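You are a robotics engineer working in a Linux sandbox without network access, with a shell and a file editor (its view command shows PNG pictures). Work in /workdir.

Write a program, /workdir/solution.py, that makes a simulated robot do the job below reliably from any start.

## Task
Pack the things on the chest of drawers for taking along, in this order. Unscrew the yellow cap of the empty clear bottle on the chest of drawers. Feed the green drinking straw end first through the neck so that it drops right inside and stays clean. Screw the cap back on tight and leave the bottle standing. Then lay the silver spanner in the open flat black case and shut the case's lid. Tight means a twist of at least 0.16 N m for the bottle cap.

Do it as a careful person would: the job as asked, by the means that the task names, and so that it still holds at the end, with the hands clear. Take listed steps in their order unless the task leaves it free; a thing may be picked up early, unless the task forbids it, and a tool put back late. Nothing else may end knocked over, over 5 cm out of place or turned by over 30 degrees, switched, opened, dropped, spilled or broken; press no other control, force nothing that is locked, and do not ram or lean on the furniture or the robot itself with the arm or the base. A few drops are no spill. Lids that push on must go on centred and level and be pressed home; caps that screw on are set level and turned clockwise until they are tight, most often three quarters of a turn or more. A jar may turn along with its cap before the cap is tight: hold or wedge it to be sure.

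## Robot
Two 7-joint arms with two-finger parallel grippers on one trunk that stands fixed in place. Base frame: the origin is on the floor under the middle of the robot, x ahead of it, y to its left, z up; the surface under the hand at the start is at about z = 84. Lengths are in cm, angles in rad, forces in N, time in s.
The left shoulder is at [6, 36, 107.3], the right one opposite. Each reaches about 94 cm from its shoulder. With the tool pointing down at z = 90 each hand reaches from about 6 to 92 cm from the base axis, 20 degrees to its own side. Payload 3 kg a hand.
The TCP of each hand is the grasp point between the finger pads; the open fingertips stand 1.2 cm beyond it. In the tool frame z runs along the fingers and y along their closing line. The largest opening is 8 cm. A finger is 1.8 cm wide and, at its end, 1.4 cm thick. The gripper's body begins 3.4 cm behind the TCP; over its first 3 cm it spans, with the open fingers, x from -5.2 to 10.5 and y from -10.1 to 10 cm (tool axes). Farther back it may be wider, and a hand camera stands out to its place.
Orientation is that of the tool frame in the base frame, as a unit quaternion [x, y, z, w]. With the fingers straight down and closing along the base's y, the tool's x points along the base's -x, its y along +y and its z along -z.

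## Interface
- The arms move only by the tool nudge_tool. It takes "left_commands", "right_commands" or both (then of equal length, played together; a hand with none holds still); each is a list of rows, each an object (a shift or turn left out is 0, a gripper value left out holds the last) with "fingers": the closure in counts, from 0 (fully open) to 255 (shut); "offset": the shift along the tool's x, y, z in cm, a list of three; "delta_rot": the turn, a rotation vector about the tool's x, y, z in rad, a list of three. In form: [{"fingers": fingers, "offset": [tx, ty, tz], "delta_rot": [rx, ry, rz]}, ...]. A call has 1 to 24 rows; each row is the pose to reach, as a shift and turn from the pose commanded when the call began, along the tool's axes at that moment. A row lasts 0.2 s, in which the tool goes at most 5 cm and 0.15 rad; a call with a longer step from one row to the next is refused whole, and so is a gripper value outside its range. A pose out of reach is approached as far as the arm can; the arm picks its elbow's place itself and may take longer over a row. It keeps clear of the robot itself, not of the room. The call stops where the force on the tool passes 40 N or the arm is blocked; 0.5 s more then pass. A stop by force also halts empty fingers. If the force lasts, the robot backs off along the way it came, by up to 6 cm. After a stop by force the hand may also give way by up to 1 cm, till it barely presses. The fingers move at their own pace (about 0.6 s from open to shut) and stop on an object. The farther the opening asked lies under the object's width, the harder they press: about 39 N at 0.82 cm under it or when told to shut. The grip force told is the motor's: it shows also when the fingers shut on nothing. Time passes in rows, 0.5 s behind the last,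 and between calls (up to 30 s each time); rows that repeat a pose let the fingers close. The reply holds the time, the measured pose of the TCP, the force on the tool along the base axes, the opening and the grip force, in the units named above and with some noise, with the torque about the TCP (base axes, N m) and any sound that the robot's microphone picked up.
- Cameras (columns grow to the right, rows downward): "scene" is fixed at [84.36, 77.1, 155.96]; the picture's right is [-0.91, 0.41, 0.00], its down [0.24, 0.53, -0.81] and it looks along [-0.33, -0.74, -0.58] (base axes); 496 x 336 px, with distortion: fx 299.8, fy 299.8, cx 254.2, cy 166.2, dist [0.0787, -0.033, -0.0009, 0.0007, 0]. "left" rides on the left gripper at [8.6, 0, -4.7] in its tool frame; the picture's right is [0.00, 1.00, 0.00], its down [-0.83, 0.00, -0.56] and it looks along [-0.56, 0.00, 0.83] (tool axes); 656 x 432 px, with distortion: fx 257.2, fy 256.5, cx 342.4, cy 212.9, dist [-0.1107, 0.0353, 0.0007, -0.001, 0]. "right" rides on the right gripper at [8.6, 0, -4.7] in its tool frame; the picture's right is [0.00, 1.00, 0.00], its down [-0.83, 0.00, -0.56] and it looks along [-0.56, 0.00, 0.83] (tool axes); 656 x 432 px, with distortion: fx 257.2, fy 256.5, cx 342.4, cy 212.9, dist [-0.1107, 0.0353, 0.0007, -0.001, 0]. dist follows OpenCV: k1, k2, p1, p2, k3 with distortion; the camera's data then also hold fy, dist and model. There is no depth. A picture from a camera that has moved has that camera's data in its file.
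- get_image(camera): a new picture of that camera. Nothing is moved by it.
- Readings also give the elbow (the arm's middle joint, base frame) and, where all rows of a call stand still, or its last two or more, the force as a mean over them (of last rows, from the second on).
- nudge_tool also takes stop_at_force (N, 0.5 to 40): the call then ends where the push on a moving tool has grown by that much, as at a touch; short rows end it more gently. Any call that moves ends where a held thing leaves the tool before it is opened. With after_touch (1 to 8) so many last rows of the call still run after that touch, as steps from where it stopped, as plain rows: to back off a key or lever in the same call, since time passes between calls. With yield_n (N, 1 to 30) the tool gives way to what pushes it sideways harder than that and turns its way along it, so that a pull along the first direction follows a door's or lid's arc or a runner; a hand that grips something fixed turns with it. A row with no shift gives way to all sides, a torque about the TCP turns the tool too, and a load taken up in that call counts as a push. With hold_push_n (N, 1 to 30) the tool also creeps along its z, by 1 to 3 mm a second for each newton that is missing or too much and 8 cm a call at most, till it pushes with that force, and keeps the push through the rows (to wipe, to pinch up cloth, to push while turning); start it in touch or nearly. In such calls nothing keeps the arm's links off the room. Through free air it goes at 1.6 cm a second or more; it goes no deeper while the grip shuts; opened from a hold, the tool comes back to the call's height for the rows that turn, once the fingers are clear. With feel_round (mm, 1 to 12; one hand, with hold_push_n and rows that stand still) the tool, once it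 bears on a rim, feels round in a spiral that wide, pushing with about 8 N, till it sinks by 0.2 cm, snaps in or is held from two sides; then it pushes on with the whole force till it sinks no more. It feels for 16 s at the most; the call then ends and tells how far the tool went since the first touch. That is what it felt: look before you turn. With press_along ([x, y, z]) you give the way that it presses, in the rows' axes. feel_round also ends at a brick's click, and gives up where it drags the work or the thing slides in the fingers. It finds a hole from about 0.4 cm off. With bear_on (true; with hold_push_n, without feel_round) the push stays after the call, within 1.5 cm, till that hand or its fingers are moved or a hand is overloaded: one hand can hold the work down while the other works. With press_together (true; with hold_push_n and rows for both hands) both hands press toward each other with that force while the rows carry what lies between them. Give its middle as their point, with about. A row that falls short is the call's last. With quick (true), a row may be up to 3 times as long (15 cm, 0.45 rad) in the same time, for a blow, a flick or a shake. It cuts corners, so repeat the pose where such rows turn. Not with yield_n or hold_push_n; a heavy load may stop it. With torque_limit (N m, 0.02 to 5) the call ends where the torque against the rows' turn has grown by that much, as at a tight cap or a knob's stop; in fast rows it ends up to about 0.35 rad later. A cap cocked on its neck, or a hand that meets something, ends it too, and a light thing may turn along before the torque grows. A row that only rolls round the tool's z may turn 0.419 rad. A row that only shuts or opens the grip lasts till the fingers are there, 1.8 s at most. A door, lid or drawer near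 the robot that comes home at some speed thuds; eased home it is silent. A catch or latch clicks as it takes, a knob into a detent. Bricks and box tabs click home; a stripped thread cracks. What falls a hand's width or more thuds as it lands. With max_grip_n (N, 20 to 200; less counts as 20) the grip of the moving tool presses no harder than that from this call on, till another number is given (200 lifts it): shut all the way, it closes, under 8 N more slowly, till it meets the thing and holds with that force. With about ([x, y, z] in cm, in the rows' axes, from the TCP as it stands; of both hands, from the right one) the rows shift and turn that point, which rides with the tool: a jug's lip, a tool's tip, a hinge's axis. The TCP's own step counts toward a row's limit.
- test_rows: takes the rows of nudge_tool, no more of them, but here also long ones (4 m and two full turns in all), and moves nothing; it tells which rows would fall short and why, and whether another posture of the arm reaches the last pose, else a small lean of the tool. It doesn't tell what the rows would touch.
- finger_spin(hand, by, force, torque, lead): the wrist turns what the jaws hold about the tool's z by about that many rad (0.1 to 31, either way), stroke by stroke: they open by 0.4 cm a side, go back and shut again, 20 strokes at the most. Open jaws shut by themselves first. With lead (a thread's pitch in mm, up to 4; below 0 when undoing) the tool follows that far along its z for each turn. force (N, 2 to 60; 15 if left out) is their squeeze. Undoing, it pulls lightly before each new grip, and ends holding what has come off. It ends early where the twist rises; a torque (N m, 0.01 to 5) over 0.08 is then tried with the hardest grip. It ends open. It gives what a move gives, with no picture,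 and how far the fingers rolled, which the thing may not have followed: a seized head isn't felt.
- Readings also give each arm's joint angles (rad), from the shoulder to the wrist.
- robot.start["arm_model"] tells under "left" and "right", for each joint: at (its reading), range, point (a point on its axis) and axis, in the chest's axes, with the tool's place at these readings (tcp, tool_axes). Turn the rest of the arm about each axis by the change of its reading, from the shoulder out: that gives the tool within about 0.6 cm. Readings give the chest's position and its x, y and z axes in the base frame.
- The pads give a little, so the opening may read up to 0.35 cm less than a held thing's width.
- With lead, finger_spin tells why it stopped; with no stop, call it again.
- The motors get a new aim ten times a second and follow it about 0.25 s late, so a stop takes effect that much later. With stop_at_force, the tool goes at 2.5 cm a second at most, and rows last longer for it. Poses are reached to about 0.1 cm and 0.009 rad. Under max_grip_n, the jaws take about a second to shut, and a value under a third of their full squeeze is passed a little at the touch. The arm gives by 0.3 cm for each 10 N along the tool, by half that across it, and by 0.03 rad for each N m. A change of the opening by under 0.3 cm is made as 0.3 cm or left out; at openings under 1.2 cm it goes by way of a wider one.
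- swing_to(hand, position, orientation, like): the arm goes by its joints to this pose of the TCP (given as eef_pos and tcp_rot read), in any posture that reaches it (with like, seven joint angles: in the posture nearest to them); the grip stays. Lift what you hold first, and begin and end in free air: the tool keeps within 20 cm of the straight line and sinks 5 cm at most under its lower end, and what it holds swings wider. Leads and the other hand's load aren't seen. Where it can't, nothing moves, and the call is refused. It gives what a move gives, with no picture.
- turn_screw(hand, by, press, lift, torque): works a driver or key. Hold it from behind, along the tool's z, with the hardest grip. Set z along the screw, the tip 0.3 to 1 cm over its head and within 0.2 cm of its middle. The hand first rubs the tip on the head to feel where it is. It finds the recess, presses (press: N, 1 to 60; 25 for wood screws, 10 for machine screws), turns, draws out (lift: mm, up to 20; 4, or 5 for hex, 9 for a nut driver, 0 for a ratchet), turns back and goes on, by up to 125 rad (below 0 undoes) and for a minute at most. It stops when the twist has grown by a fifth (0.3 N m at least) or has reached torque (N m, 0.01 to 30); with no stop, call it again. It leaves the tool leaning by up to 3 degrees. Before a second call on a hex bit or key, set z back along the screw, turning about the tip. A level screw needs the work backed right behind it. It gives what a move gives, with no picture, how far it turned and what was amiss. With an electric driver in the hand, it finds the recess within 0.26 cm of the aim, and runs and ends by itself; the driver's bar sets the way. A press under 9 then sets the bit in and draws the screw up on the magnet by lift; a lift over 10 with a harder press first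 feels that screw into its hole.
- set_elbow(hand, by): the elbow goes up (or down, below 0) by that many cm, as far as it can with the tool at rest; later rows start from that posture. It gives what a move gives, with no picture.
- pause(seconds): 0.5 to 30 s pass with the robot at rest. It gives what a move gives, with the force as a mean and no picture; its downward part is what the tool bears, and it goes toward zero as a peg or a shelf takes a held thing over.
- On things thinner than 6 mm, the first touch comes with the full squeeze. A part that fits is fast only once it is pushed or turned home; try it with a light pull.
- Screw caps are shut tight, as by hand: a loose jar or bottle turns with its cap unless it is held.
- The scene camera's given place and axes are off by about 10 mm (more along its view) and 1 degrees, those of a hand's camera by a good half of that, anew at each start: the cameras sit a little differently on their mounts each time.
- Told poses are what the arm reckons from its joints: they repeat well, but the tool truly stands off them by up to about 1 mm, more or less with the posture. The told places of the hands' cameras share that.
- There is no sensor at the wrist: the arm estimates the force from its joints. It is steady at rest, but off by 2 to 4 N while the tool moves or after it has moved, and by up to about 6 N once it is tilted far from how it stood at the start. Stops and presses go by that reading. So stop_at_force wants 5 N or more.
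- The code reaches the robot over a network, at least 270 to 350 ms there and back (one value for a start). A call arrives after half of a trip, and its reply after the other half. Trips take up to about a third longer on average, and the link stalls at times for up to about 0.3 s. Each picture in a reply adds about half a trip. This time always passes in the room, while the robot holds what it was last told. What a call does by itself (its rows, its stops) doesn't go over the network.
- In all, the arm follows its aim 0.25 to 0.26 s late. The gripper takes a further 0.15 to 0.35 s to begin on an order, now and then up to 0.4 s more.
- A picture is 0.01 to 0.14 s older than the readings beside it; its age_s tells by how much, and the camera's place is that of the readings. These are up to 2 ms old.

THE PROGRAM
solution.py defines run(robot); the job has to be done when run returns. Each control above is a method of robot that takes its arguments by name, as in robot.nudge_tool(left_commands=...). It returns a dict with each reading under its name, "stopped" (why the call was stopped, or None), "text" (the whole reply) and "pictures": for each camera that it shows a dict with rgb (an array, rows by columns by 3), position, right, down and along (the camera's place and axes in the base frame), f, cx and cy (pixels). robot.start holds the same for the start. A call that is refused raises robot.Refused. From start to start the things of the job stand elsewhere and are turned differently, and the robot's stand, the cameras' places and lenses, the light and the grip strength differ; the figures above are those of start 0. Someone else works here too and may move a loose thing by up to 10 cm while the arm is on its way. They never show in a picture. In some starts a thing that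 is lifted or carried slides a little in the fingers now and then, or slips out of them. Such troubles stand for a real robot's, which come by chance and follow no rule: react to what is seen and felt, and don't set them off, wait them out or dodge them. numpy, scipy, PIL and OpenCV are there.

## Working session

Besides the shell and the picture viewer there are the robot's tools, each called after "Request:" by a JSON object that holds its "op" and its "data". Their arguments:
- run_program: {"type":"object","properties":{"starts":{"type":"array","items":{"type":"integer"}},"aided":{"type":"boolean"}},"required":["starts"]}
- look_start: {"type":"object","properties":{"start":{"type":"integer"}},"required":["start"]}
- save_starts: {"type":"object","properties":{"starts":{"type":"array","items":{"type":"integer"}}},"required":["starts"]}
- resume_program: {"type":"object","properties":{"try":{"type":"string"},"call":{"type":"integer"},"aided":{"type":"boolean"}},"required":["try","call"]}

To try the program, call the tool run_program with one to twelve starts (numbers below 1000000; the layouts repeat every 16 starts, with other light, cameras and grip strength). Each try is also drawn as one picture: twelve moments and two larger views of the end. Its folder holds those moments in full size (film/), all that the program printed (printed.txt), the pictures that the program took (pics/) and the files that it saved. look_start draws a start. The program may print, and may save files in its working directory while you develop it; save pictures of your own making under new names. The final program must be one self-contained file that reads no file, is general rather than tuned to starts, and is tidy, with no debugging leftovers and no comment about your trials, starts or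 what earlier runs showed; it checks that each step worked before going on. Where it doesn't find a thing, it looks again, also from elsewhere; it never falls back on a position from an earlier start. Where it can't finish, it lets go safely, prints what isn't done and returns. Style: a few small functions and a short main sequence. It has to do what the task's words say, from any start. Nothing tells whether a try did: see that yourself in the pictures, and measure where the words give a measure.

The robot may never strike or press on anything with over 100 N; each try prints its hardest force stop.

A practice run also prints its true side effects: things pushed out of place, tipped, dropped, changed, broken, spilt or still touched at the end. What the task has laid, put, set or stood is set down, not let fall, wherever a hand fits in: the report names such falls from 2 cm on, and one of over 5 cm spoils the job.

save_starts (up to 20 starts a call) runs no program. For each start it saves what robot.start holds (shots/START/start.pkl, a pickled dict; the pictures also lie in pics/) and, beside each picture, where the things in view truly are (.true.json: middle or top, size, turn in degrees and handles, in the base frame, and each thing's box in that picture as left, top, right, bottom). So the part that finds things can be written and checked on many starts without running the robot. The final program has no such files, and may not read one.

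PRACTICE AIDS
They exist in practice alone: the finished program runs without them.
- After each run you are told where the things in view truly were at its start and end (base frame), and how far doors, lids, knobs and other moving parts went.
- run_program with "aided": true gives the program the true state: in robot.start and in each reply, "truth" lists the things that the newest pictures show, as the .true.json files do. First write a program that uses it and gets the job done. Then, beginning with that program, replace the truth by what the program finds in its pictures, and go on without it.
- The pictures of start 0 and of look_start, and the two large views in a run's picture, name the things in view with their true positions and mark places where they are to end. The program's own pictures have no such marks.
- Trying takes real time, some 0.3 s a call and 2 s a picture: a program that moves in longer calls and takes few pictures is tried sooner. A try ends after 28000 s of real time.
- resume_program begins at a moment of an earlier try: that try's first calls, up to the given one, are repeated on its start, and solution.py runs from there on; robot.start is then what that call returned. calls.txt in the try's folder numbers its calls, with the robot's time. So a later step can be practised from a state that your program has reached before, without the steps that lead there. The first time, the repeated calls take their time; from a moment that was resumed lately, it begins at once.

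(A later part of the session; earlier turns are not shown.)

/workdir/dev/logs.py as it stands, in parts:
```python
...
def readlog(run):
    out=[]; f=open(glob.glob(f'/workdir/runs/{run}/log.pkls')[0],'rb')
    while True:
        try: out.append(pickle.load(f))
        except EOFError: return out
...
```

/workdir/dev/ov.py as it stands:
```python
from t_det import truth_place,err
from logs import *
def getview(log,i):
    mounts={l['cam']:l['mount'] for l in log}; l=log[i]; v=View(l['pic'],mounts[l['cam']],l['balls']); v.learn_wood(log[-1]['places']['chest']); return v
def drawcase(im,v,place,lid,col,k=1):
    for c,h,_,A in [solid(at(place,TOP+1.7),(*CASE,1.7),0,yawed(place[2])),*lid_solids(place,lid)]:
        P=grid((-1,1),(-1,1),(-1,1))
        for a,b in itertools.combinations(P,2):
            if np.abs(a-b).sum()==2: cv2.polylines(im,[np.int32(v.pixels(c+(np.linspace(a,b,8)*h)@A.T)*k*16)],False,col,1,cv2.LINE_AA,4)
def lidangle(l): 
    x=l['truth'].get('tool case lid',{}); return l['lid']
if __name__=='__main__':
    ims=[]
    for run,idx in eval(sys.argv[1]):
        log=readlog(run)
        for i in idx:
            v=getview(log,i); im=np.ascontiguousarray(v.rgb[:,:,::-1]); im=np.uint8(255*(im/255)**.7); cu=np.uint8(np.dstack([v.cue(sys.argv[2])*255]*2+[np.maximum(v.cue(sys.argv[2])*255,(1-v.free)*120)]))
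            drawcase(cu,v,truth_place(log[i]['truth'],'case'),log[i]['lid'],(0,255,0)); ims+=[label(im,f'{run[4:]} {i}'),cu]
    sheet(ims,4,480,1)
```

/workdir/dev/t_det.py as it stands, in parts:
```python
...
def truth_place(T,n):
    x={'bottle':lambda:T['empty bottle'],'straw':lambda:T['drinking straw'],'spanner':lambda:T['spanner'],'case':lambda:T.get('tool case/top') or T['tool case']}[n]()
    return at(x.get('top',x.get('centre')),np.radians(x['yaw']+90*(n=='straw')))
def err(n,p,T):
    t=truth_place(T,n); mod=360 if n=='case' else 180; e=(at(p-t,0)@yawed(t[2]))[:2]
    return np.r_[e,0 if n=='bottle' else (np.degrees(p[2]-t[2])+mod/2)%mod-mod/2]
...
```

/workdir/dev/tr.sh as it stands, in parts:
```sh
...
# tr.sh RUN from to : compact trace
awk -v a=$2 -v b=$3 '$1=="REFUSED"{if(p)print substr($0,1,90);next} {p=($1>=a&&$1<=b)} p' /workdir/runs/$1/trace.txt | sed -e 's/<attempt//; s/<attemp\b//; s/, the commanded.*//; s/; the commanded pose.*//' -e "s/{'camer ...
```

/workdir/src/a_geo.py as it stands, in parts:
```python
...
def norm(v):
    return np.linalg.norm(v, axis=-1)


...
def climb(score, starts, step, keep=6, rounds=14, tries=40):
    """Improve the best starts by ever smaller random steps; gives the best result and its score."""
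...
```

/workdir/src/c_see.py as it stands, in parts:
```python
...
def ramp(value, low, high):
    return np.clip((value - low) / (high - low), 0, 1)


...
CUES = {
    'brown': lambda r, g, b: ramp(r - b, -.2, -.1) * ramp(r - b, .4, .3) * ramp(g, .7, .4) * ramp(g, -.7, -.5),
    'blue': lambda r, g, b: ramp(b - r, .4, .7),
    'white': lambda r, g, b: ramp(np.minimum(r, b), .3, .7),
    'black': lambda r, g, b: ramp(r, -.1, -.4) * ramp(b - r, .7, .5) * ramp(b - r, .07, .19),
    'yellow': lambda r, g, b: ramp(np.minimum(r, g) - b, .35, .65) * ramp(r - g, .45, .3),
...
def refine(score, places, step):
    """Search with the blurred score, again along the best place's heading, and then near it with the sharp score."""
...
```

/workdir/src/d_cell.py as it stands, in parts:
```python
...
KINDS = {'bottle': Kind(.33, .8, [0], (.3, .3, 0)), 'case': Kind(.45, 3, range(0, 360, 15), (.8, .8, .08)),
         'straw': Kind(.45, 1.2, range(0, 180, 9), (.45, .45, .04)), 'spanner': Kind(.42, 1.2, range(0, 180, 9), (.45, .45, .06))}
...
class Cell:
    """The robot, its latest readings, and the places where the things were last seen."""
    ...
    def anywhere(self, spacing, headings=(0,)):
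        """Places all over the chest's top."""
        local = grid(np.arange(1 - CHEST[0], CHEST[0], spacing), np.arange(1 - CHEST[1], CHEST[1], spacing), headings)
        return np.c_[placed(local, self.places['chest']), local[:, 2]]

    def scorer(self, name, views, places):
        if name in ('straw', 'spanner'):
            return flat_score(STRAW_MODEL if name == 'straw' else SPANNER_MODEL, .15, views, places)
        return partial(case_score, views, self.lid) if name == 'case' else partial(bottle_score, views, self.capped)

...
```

View /workdir/dev/s1.png

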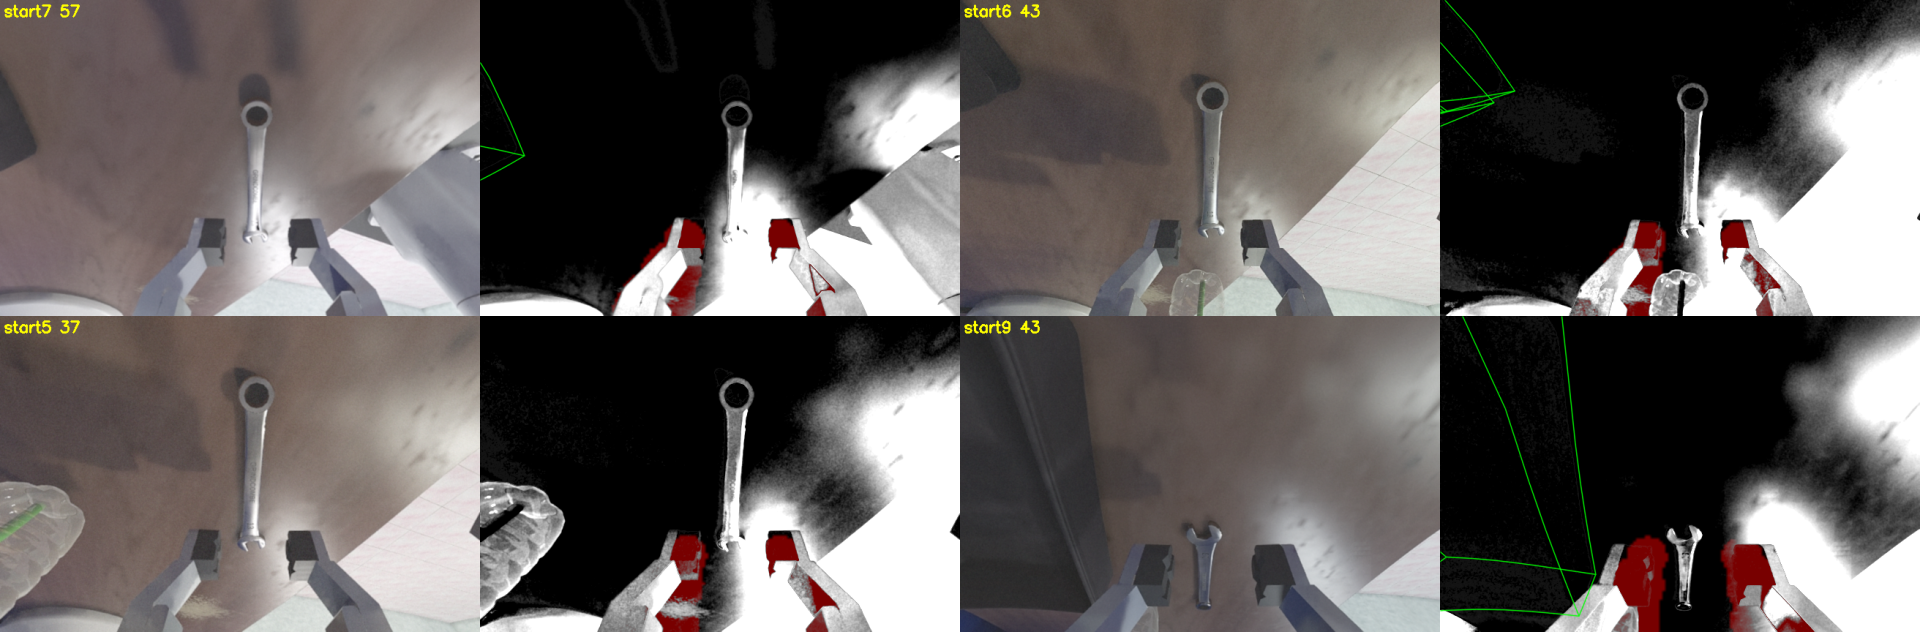

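View /workdir/dev/s.png

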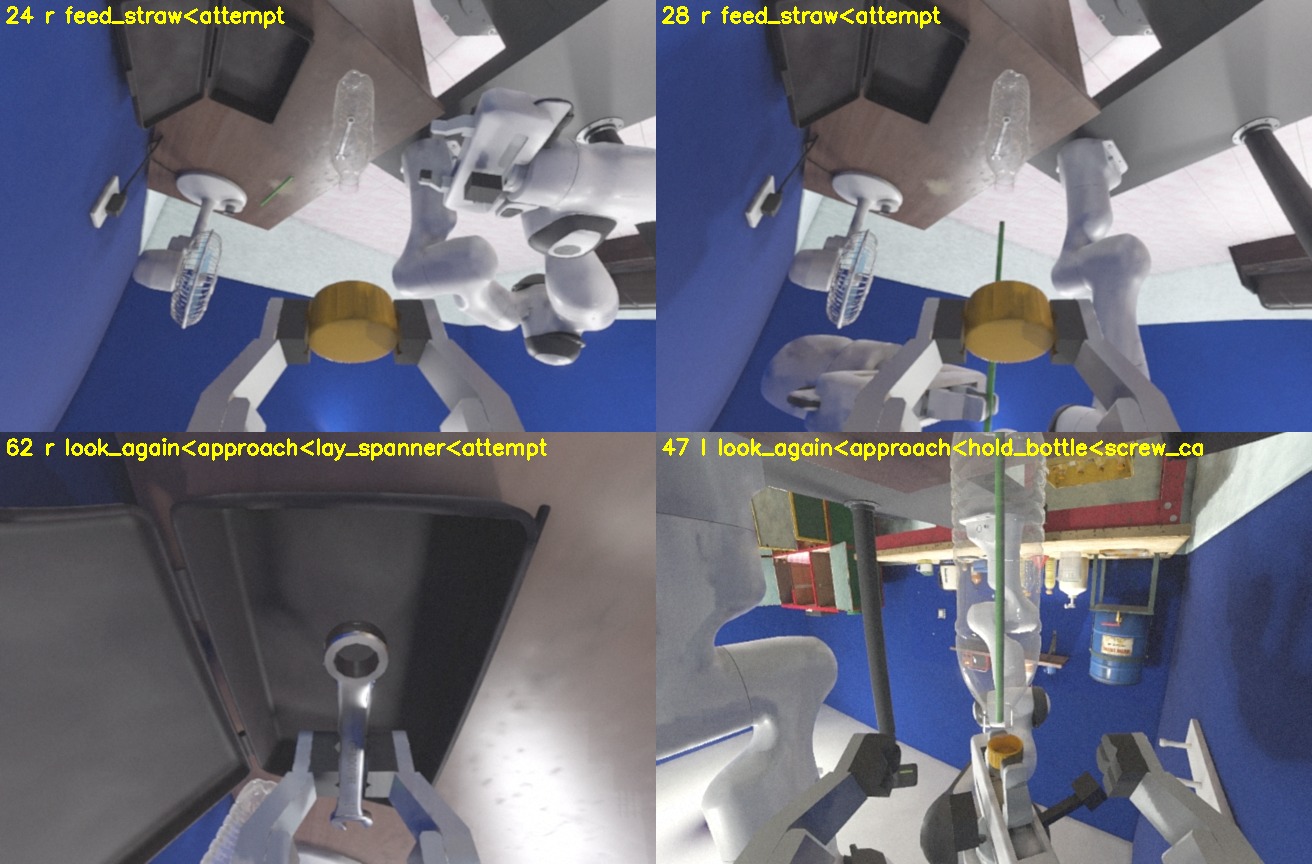

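```bash
cd /workdir/dev && cat > t_steel.py <<'E'
from ov import *
import os
def hp(x,k=51): return x-cv2.medianBlur(np.uint8(np.clip(x*50+128,0,255)),k)/50+2.56
C={'old':CUES['steel'],
 'hpb':lambda r,g,b: ramp(hp(b),.1,.4)*ramp(g-np.maximum(r,b),.25,.1),
 'hp2':lambda r,g,b: ramp(hp(2*b-r),.12,.5)*ramp(g-np.maximum(r,b),.25,.1),
 'hp3':lambda r,g,b: np.maximum(ramp(hp(b-r),.05,.25)*ramp(hp(b),-.2,0),ramp(hp(b),.1,.5))*ramp(g-np.maximum(r,b),.25,.1),
}
runs=[os.path.basename(r) for r in sorted(glob.glob('/workdir/runs/01[567]_*'))][int(sys.argv[1])::2]
for run in runs:
    log=readlog(run)
    if len(log)<15 or 'spanner' not in log[min(15,len(log)-1)]['places']: continue
    T=log[14]['truth']; sets={'sv':[i for i in range(15) if log[i]['cam']!='scene']}
    for i,l in enumerate(log):
        if i>14 and 'pick_sp' in l['tag']+'' and 'search' not in l['tag'] or (i>14 and l['tag'].startswith('look_again<lay')): sets[i]=[i]
    for key,idx in sets.items():
        V=[getview(log,i) for i in idx]; out=f'{run[1:]:11} {key:>2}'; T=log[idx[-1]]['truth']
        for name in sys.argv[2:]:
            CUES['steel']=C[name]
            for v in V: v.cues.pop('steel',None)
            c=Cell.__new__(Cell); c.places=dict(log[15]['places']); k=KINDS['spanner']; P=c.anywhere(k.spacing,np.radians(k.headings)); t=truth_place(T,'spanner')
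            if key!='sv': P=P[norm(P[:,:2]-t[:2])<13]
            sc=c.scorer('spanner',V,P); p,s=refine(sc,P,k.step); e=err('spanner',p,T)
            far=P[norm(P[:,:2]-t[:2])>8]; _,s2=climb(lambda x: sc(False,x)-9*(norm(x[:,:2]-t[:2])<8),far,k.step,rounds=6)
            out+=f' |{name} {e[0]:4.1f} {e[1]:4.1f} {e[2]:3.0f} s{s:.2f} r{s2:.2f}'
        print(out,flush=True)
E
export OMP_NUM_THREADS=1 OPENBLAS_NUM_THREADS=1; (timeout 560 python t_steel.py 0 old hpb hp2 hp3 > /tmp/a.txt 2>&1 &  timeout 560 python t_steel.py 1 old hpb hp2 hp3 > /tmp/b.txt 2>&1; wait); cat /tmp/a.txt /tmp/b.txt
```

```text
16_start0   sv |old -0.1  0.0   0 s0.72 r0.24 |hpb -0.1  0.1   0 s0.77 r0.34 |hp2 -0.1  0.0   0 s0.86 r0.37 |hp3 -0.1  0.0   1 s0.85 r0.36
16_start8   sv |old -0.2  0.0   0 s0.70 r0.22 |hpb -0.3 -0.0  -0 s0.73 r0.42 |hp2 -0.2  0.1   0 s0.86 r0.44 |hp3 -0.1  0.1   0 s0.86 r0.44
17_start2   sv |old -0.5 -0.1  -1 s0.60 r0.18 |hpb -0.4 -0.1  -0 s0.76 r0.36 |hp2 -0.4 -0.1  -0 s0.87 r0.40 |hp3 -0.4 -0.1  -0 s0.85 r0.39
17_start4   sv |old -0.1  0.2   0 s0.72 r0.21 |hpb -0.2  0.2   0 s0.85 r0.39 |hp2 -0.1  0.2   1 s0.92 r0.41 |hp3 -0.0  0.2   1 s0.91 r0.41
17_start4   36 |old -0.2  0.2  -0 s0.70 r0.26 |hpb -0.1  0.1   0 s0.86 r0.40 |hp2 -0.1  0.1   1 s0.91 r0.40 |hp3 -0.0  0.1   0 s0.91 r0.38
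17_start4   37 |old  0.1  0.1  -0 s0.72 r0.30 |hpb  0.1  0.1   0 s0.75 r0.26 |hp2  0.1  0.1   1 s0.89 r0.25 |hp3  0.1  0.1   0 s0.78 r0.25
17_start4   40 |old -0.0  0.1  -0 s0.89 r0.30 |hpb  0.0  0.0  -1 s0.93 r0.29 |hp2  0.2  0.1  -0 s0.96 r0.28 |hp3  0.2  0.1   0 s0.96 r0.27
17_start6   sv |old -0.2 -0.0   0 s0.65 r0.16 |hpb -0.2  0.1   0 s0.69 r0.36 |hp2 -0.2 -0.0   0 s0.81 r0.38 |hp3 -0.2 -0.0   0 s0.82 r0.38
17_start6   42 |old -0.4 -0.0   1 s0.62 r0.23 |hpb -0.2  0.0   1 s0.85 r0.25 |hp2 -0.3  0.0   1 s0.89 r0.27 |hp3 -0.2  0.0   1 s0.83 r0.23
17_start6   43 |old  8.3  1.8  15 s0.41 r0.39 |hpb -0.4 -0.0   1 s0.52 r0.19 |hp2 -0.4 -0.0   1 s0.63 r0.22 |hp3 -0.4 -0.1   0 s0.68 r0.21
17_start6   50 |old -0.1  0.0  -0 s0.72 r0.27 |hpb -0.0  0.1  -1 s0.49 r0.21 |hp2 -0.1 -0.0  -0 s0.83 r0.29 |hp3 -0.1  0.1  -1 s0.77 r0.24
17_start6   51 |old -0.4 -0.0  -0 s0.46 r0.36 |hpb -0.4  0.1  -1 s0.28 r0.22 |hp2 -0.2  0.1  -1 s0.64 r0.23 |hp3 -0.2  0.1  -2 s0.67 r0.23
17_start6   54 |old -0.3  0.1  -0 s0.90 r0.26 |hpb -0.3  0.1  -1 s0.98 r0.56 |hp2 -0.3  0.1  -1 s0.99 r0.33 |hp3 -0.3  0.1  -0 s0.99 r0.51
17_start9   sv |old -0.2 -0.0   1 s0.58 r0.18 |hpb -0.3 -0.1   1 s0.67 r0.39 |hp2 -0.2  0.1   1 s0.83 r0.42 |hp3 -0.1  0.1   0 s0.85 r0.41
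17_start9   42 |old -0.5 -0.1   1 s0.63 r0.16 |hpb -0.3 -0.1   1 s0.78 r0.21 |hp2 -0.3 -0.0   1 s0.89 r0.26 |hp3 -0.3 -0.0   1 s0.88 r0.25
17_start9   43 |old -0.9 -0.2  -1 s0.54 r0.30 |hpb -0.7 -0.2  -1 s0.47 r0.21 |hp2 -0.5 -0.0  -0 s0.83 r0.24 |hp3 -0.7 -0.1  -1 s0.84 r0.23
17_start9   47 |old -0.3 -0.1   0 s0.66 r0.25 |hpb -0.2 -0.1   0 s0.73 r0.31 |hp2 -0.2 -0.0   0 s0.88 r0.27 |hp3 -0.3 -0.0   1 s0.85 r0.26
17_start9   48 |old -0.4 -0.2  -2 s0.61 r0.32 |hpb -0.2 -0.2  -1 s0.44 r0.16 |hp2 -0.4 -0.2  -2 s0.59 r0.25 |hp3 -0.5 -0.1  -0 s0.61 r0.25
17_start9   51 |old -0.4  0.1   1 s0.75 r0.27 |hpb -0.5  0.0  -0 s0.96 r0.31 |hp2 -0.5  0.1  -0 s0.98 r0.32 |hp3 -0.5  0.1  -0 s0.98 r0.32
16_start7   sv |old -0.1  0.1  -0 s0.73 r0.24 |hpb -0.1  0.1   0 s0.87 r0.44 |hp2 -0.1  0.0   0 s0.93 r0.46 |hp3 -0.1  0.0   0 s0.92 r0.45
17_start1   sv |old -0.3 -0.0  -0 s0.59 r0.19 |hpb -0.0 -0.1  -1 s0.69 r0.38 |hp2 -0.1 -0.0  -1 s0.77 r0.41 |hp3 -0.1 -0.0  -1 s0.77 r0.41
17_start3   sv |old -0.0 -0.0   0 s0.65 r0.17 |hpb -0.2 -0.1  -0 s0.77 r0.42 |hp2 -0.1 -0.0  -0 s0.87 r0.44 |hp3 -0.1 -0.0  -0 s0.86 r0.43
17_start5   sv |old -0.1 -0.0   1 s0.66 r0.21 |hpb -0.1  0.0   0 s0.72 r0.40 |hp2  0.0 -0.1   1 s0.84 r0.42 |hp3 -0.0 -0.0   1 s0.85 r0.42
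17_start5   36 |old  0.0 -0.0   0 s0.68 r0.33 |hpb  0.1  0.0   1 s0.87 r0.23 |hp2  0.1  0.0   1 s0.92 r0.23 |hp3  0.0  0.0   1 s0.86 r0.23
17_start5   37 |old  6.1  2.1  -6 s0.31 r0.30 |hpb -0.1  0.0   1 s0.58 r0.19 |hp2 -0.1 -0.0   1 s0.64 r0.18 |hp3 -0.2 -0.0  -1 s0.67 r0.22
17_start5   40 |old  0.1  0.1  -1 s0.79 r0.31 |hpb  0.2  0.2  -0 s0.95 r0.67 |hp2  0.3  0.2  -0 s0.96 r0.60 |hp3  0.3  0.2  -0 s0.95 r0.65
17_start7   sv |old -0.1  0.1  -0 s0.73 r0.24 |hpb -0.1  0.1  -0 s0.87 r0.43 |hp2 -0.1  0.1   0 s0.93 r0.46 |hp3 -0.1  0.0   0 s0.92 r0.45
17_start7   56 |old  0.1  0.1  -1 s0.55 r0.27 |hpb -0.2  0.1   0 s0.88 r0.26 |hp2 -0.2  0.1   0 s0.88 r0.20 |hp3 -0.2  0.1   0 s0.83 r0.23
17_start7   57 |old  1.0  0.8  10 s0.31 r0.29 |hpb -0.3 -0.1  -5 s0.44 r0.24 |hp2 -0.2  0.0   0 s0.43 r0.21 |hp3 -0.2 -0.0   0 s0.39 r0.22
17_start7   66 |old -0.0  0.1   0 s0.70 r0.24 |hpb  0.2 -0.0  -1 s0.96 r0.31 |hp2  0.2  0.0   0 s0.97 r0.32 |hp3  0.2 -0.0  -1 s0.96 r0.30
```

```bash
cd /workdir && for r in 017_start4 017_start5 017_start6 017_start7 017_start9; do grep -E "touch<shut_lid|heard" runs/$r/trace.txt | sed -e 's/stopped in row.*as was asked[^,]*,\?//; s/<attempt//' | cut -c1-200; echo; done; grep -A12 "pinch" runs/017_start5/trace.txt | grep " L " | cut -c1-150 | tail -14; grep -B3 -A2 "left the tool" runs/017_start6/trace.txt | cut -c1-260
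```

```text
140 t326.7 move<lift<touch<shut_lid R {'stop_at_force': 8} [60.79, -18.93, 90.25] F[-1.1, 1.3, 1.7] w0.0 g32.1 {'stopped': " as far along as the tool got"}

143 t313.1 move<lift<touch<shut_lid R {'stop_at_force': 8} [61.3, -22.82, 90.24] F[-0.1, 0.9, 1.4] w0.0 g23.3 {'stopped': " as far along as the tool got"}

151 t343.6 swing<travel<approach<lay_spanner R  [54.97, -1.51, 102.84] F[0.1, -1.3, 1.2] w0.0 g28.2 {'stopped': 'stopped (right hand): the held thing left the tool; the commanded pose is now the measu
194 t415.6 move<lift<touch<shut_lid R {'stop_at_force': 8} [69.22, -21.36, 90.59] F[-0.9, -0.6, 5.9] w0.0 g25.1 {'stopped': " as far along as the tool got"}
196 t419.7 move<lift<touch<shut_lid R {'stop_at_force': 16} [69.27, -21.38, 90.1] F[-0.2, -0.8, 2.6] w0.0 g25.4 {'stopped': " as far along as the tool got"}

284 t601.8 move<lift<touch<shut_lid R {'stop_at_force': 8} [46.1, 32.66, 90.88] F[0.1, -0.8, 2.1] w0.0 g32.4 {'stopped': " as far along as the tool got"}
286 t606.2 move<lift<touch<shut_lid R {'stop_at_force': 16} [46.06, 32.72, 90.42] F[0.3, -1.2, 0.8] w0.0 g32.2 {'stopped': " as far along as the tool got"}

199 t418.3 move<lift<touch<shut_lid R {'stop_at_force': 8} [56.69, -5.83, 90.71] F[1.9, 1.7, 3.2] w0.0 g21.6 {'stopped': " as far along as the tool got"}
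201 t422.5 move<lift<touch<shut_lid R {'stop_at_force': 16} [56.7, -5.78, 90.23] F[2.5, 3.1, 1.2] w0.0 g22.2 {'stopped': " as far along as the tool got"}

63 t143.7 grip<pinch<feed_straw<attempt L {'max_grip_n': 200} [68.38, 18.89, 85.26] F[-1.3, -0.2, 1.3] w1.28 g0.0 
64 t145.1 grip<pinch<feed_straw<attempt L {'max_grip_n': 200} [68.38, 18.89, 85.26] F[-0.9, -0.3, 1.2] w0.61 g1.7 
65 t147.1 move<lift<take_rod<feed_straw<attempt L  [68.4, 18.91, 93.22] F[-0.2, 0.1, 0.6] w0.61 g1.0 
66 t149.9 swing<travel<feed_straw<attempt L  [64.28, 8.4, 102.96] F[0.8, -0.1, 1.8] w0.61 g1.1  dq0.01
67 t151.7 swing<travel<feed_straw<attempt L  [64.77, 0.96, 116.02] F[0.5, 0.8, -0.1] w0.61 g1.2  dq0.04
68 t153.7 swing<travel<feed_straw<attempt L  [70.08, 0.81, 129.8] F[1.0, 4.1, -1.3] w0.61 g0.9  dq0.09
69 t153.7 picture<picture<feed_straw<attempt L {'camera': 'left'} [70.08, 0.81, 129.8] F[1.0, 4.1, -1.3] w0.61 g0.9  pic24
71 t156.4 move<feed_straw<attempt L  [69.97, 0.76, 126.07] F[0.5, 3.0, -0.5] w0.61 g1.7 
72 t156.4 picture<picture<feed_straw<attempt L {'camera': 'left'} [69.97, 0.76, 126.07] F[0.5, 3.0, -0.5] w0.61 g1.7  pic26
74 t159.1 move<feed_straw<attempt L  [70.14, 0.74, 122.51] F[0.8, 3.6, -0.7] w0.61 g1.0 
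75 t162.9 move<lift<feed_straw<attempt L  [70.13, 0.81, 107.63] F[0.5, 3.9, -0.6] w0.61 g0.8 
76 t164.3 grip<let_go<feed_straw<attempt L {'max_grip_n': 200} [70.15, 0.78, 107.65] F[1.3, 3.5, -0.6] w3.33 g0.1 
148 t337.3 grip<pick_spanner<lay_spanner<attempt R {'max_grip_n': 200} [55.0, 1.08, 85.33] F[-0.6, -1.1, 1.2] w0.95 g37.4 
149 t339.3 move<lift<take_rod<pick_spanner<lay_spanner<attempt R  [55.02, 1.09, 93.38] F[-1.1, -0.8, -0.5] w0.95 g36.7 
150 t342.2 swing<travel<approach<lay_spanner<attempt R  [52.65, 0.34, 100.98] F[-0.3, -0.1, 1.1] w0.95 g37.4  dq0.01
151 t343.6 swing<travel<approach<lay_spanner<attempt R  [54.97, -1.51, 102.84] F[0.1, -1.3, 1.2] w0.0 g28.2 {'stopped': 'stopped (right hand): the held thing left the tool; the commanded pose is now the measured one', 'heard': 'thud', 'stopped (right hand)': '
152 t345.1 grip<let_go<recover<attempt R {'max_grip_n': 200} [54.81, -1.33, 102.86] F[-0.1, -1.8, 3.3] w3.31 g0.0 
153 t348.8 swing<travel<look<search<recover<attempt R  [41.79, 3.17, 110.41] F[1.5, -1.8, 2.0] w3.31 g0.1  dq0.02
```

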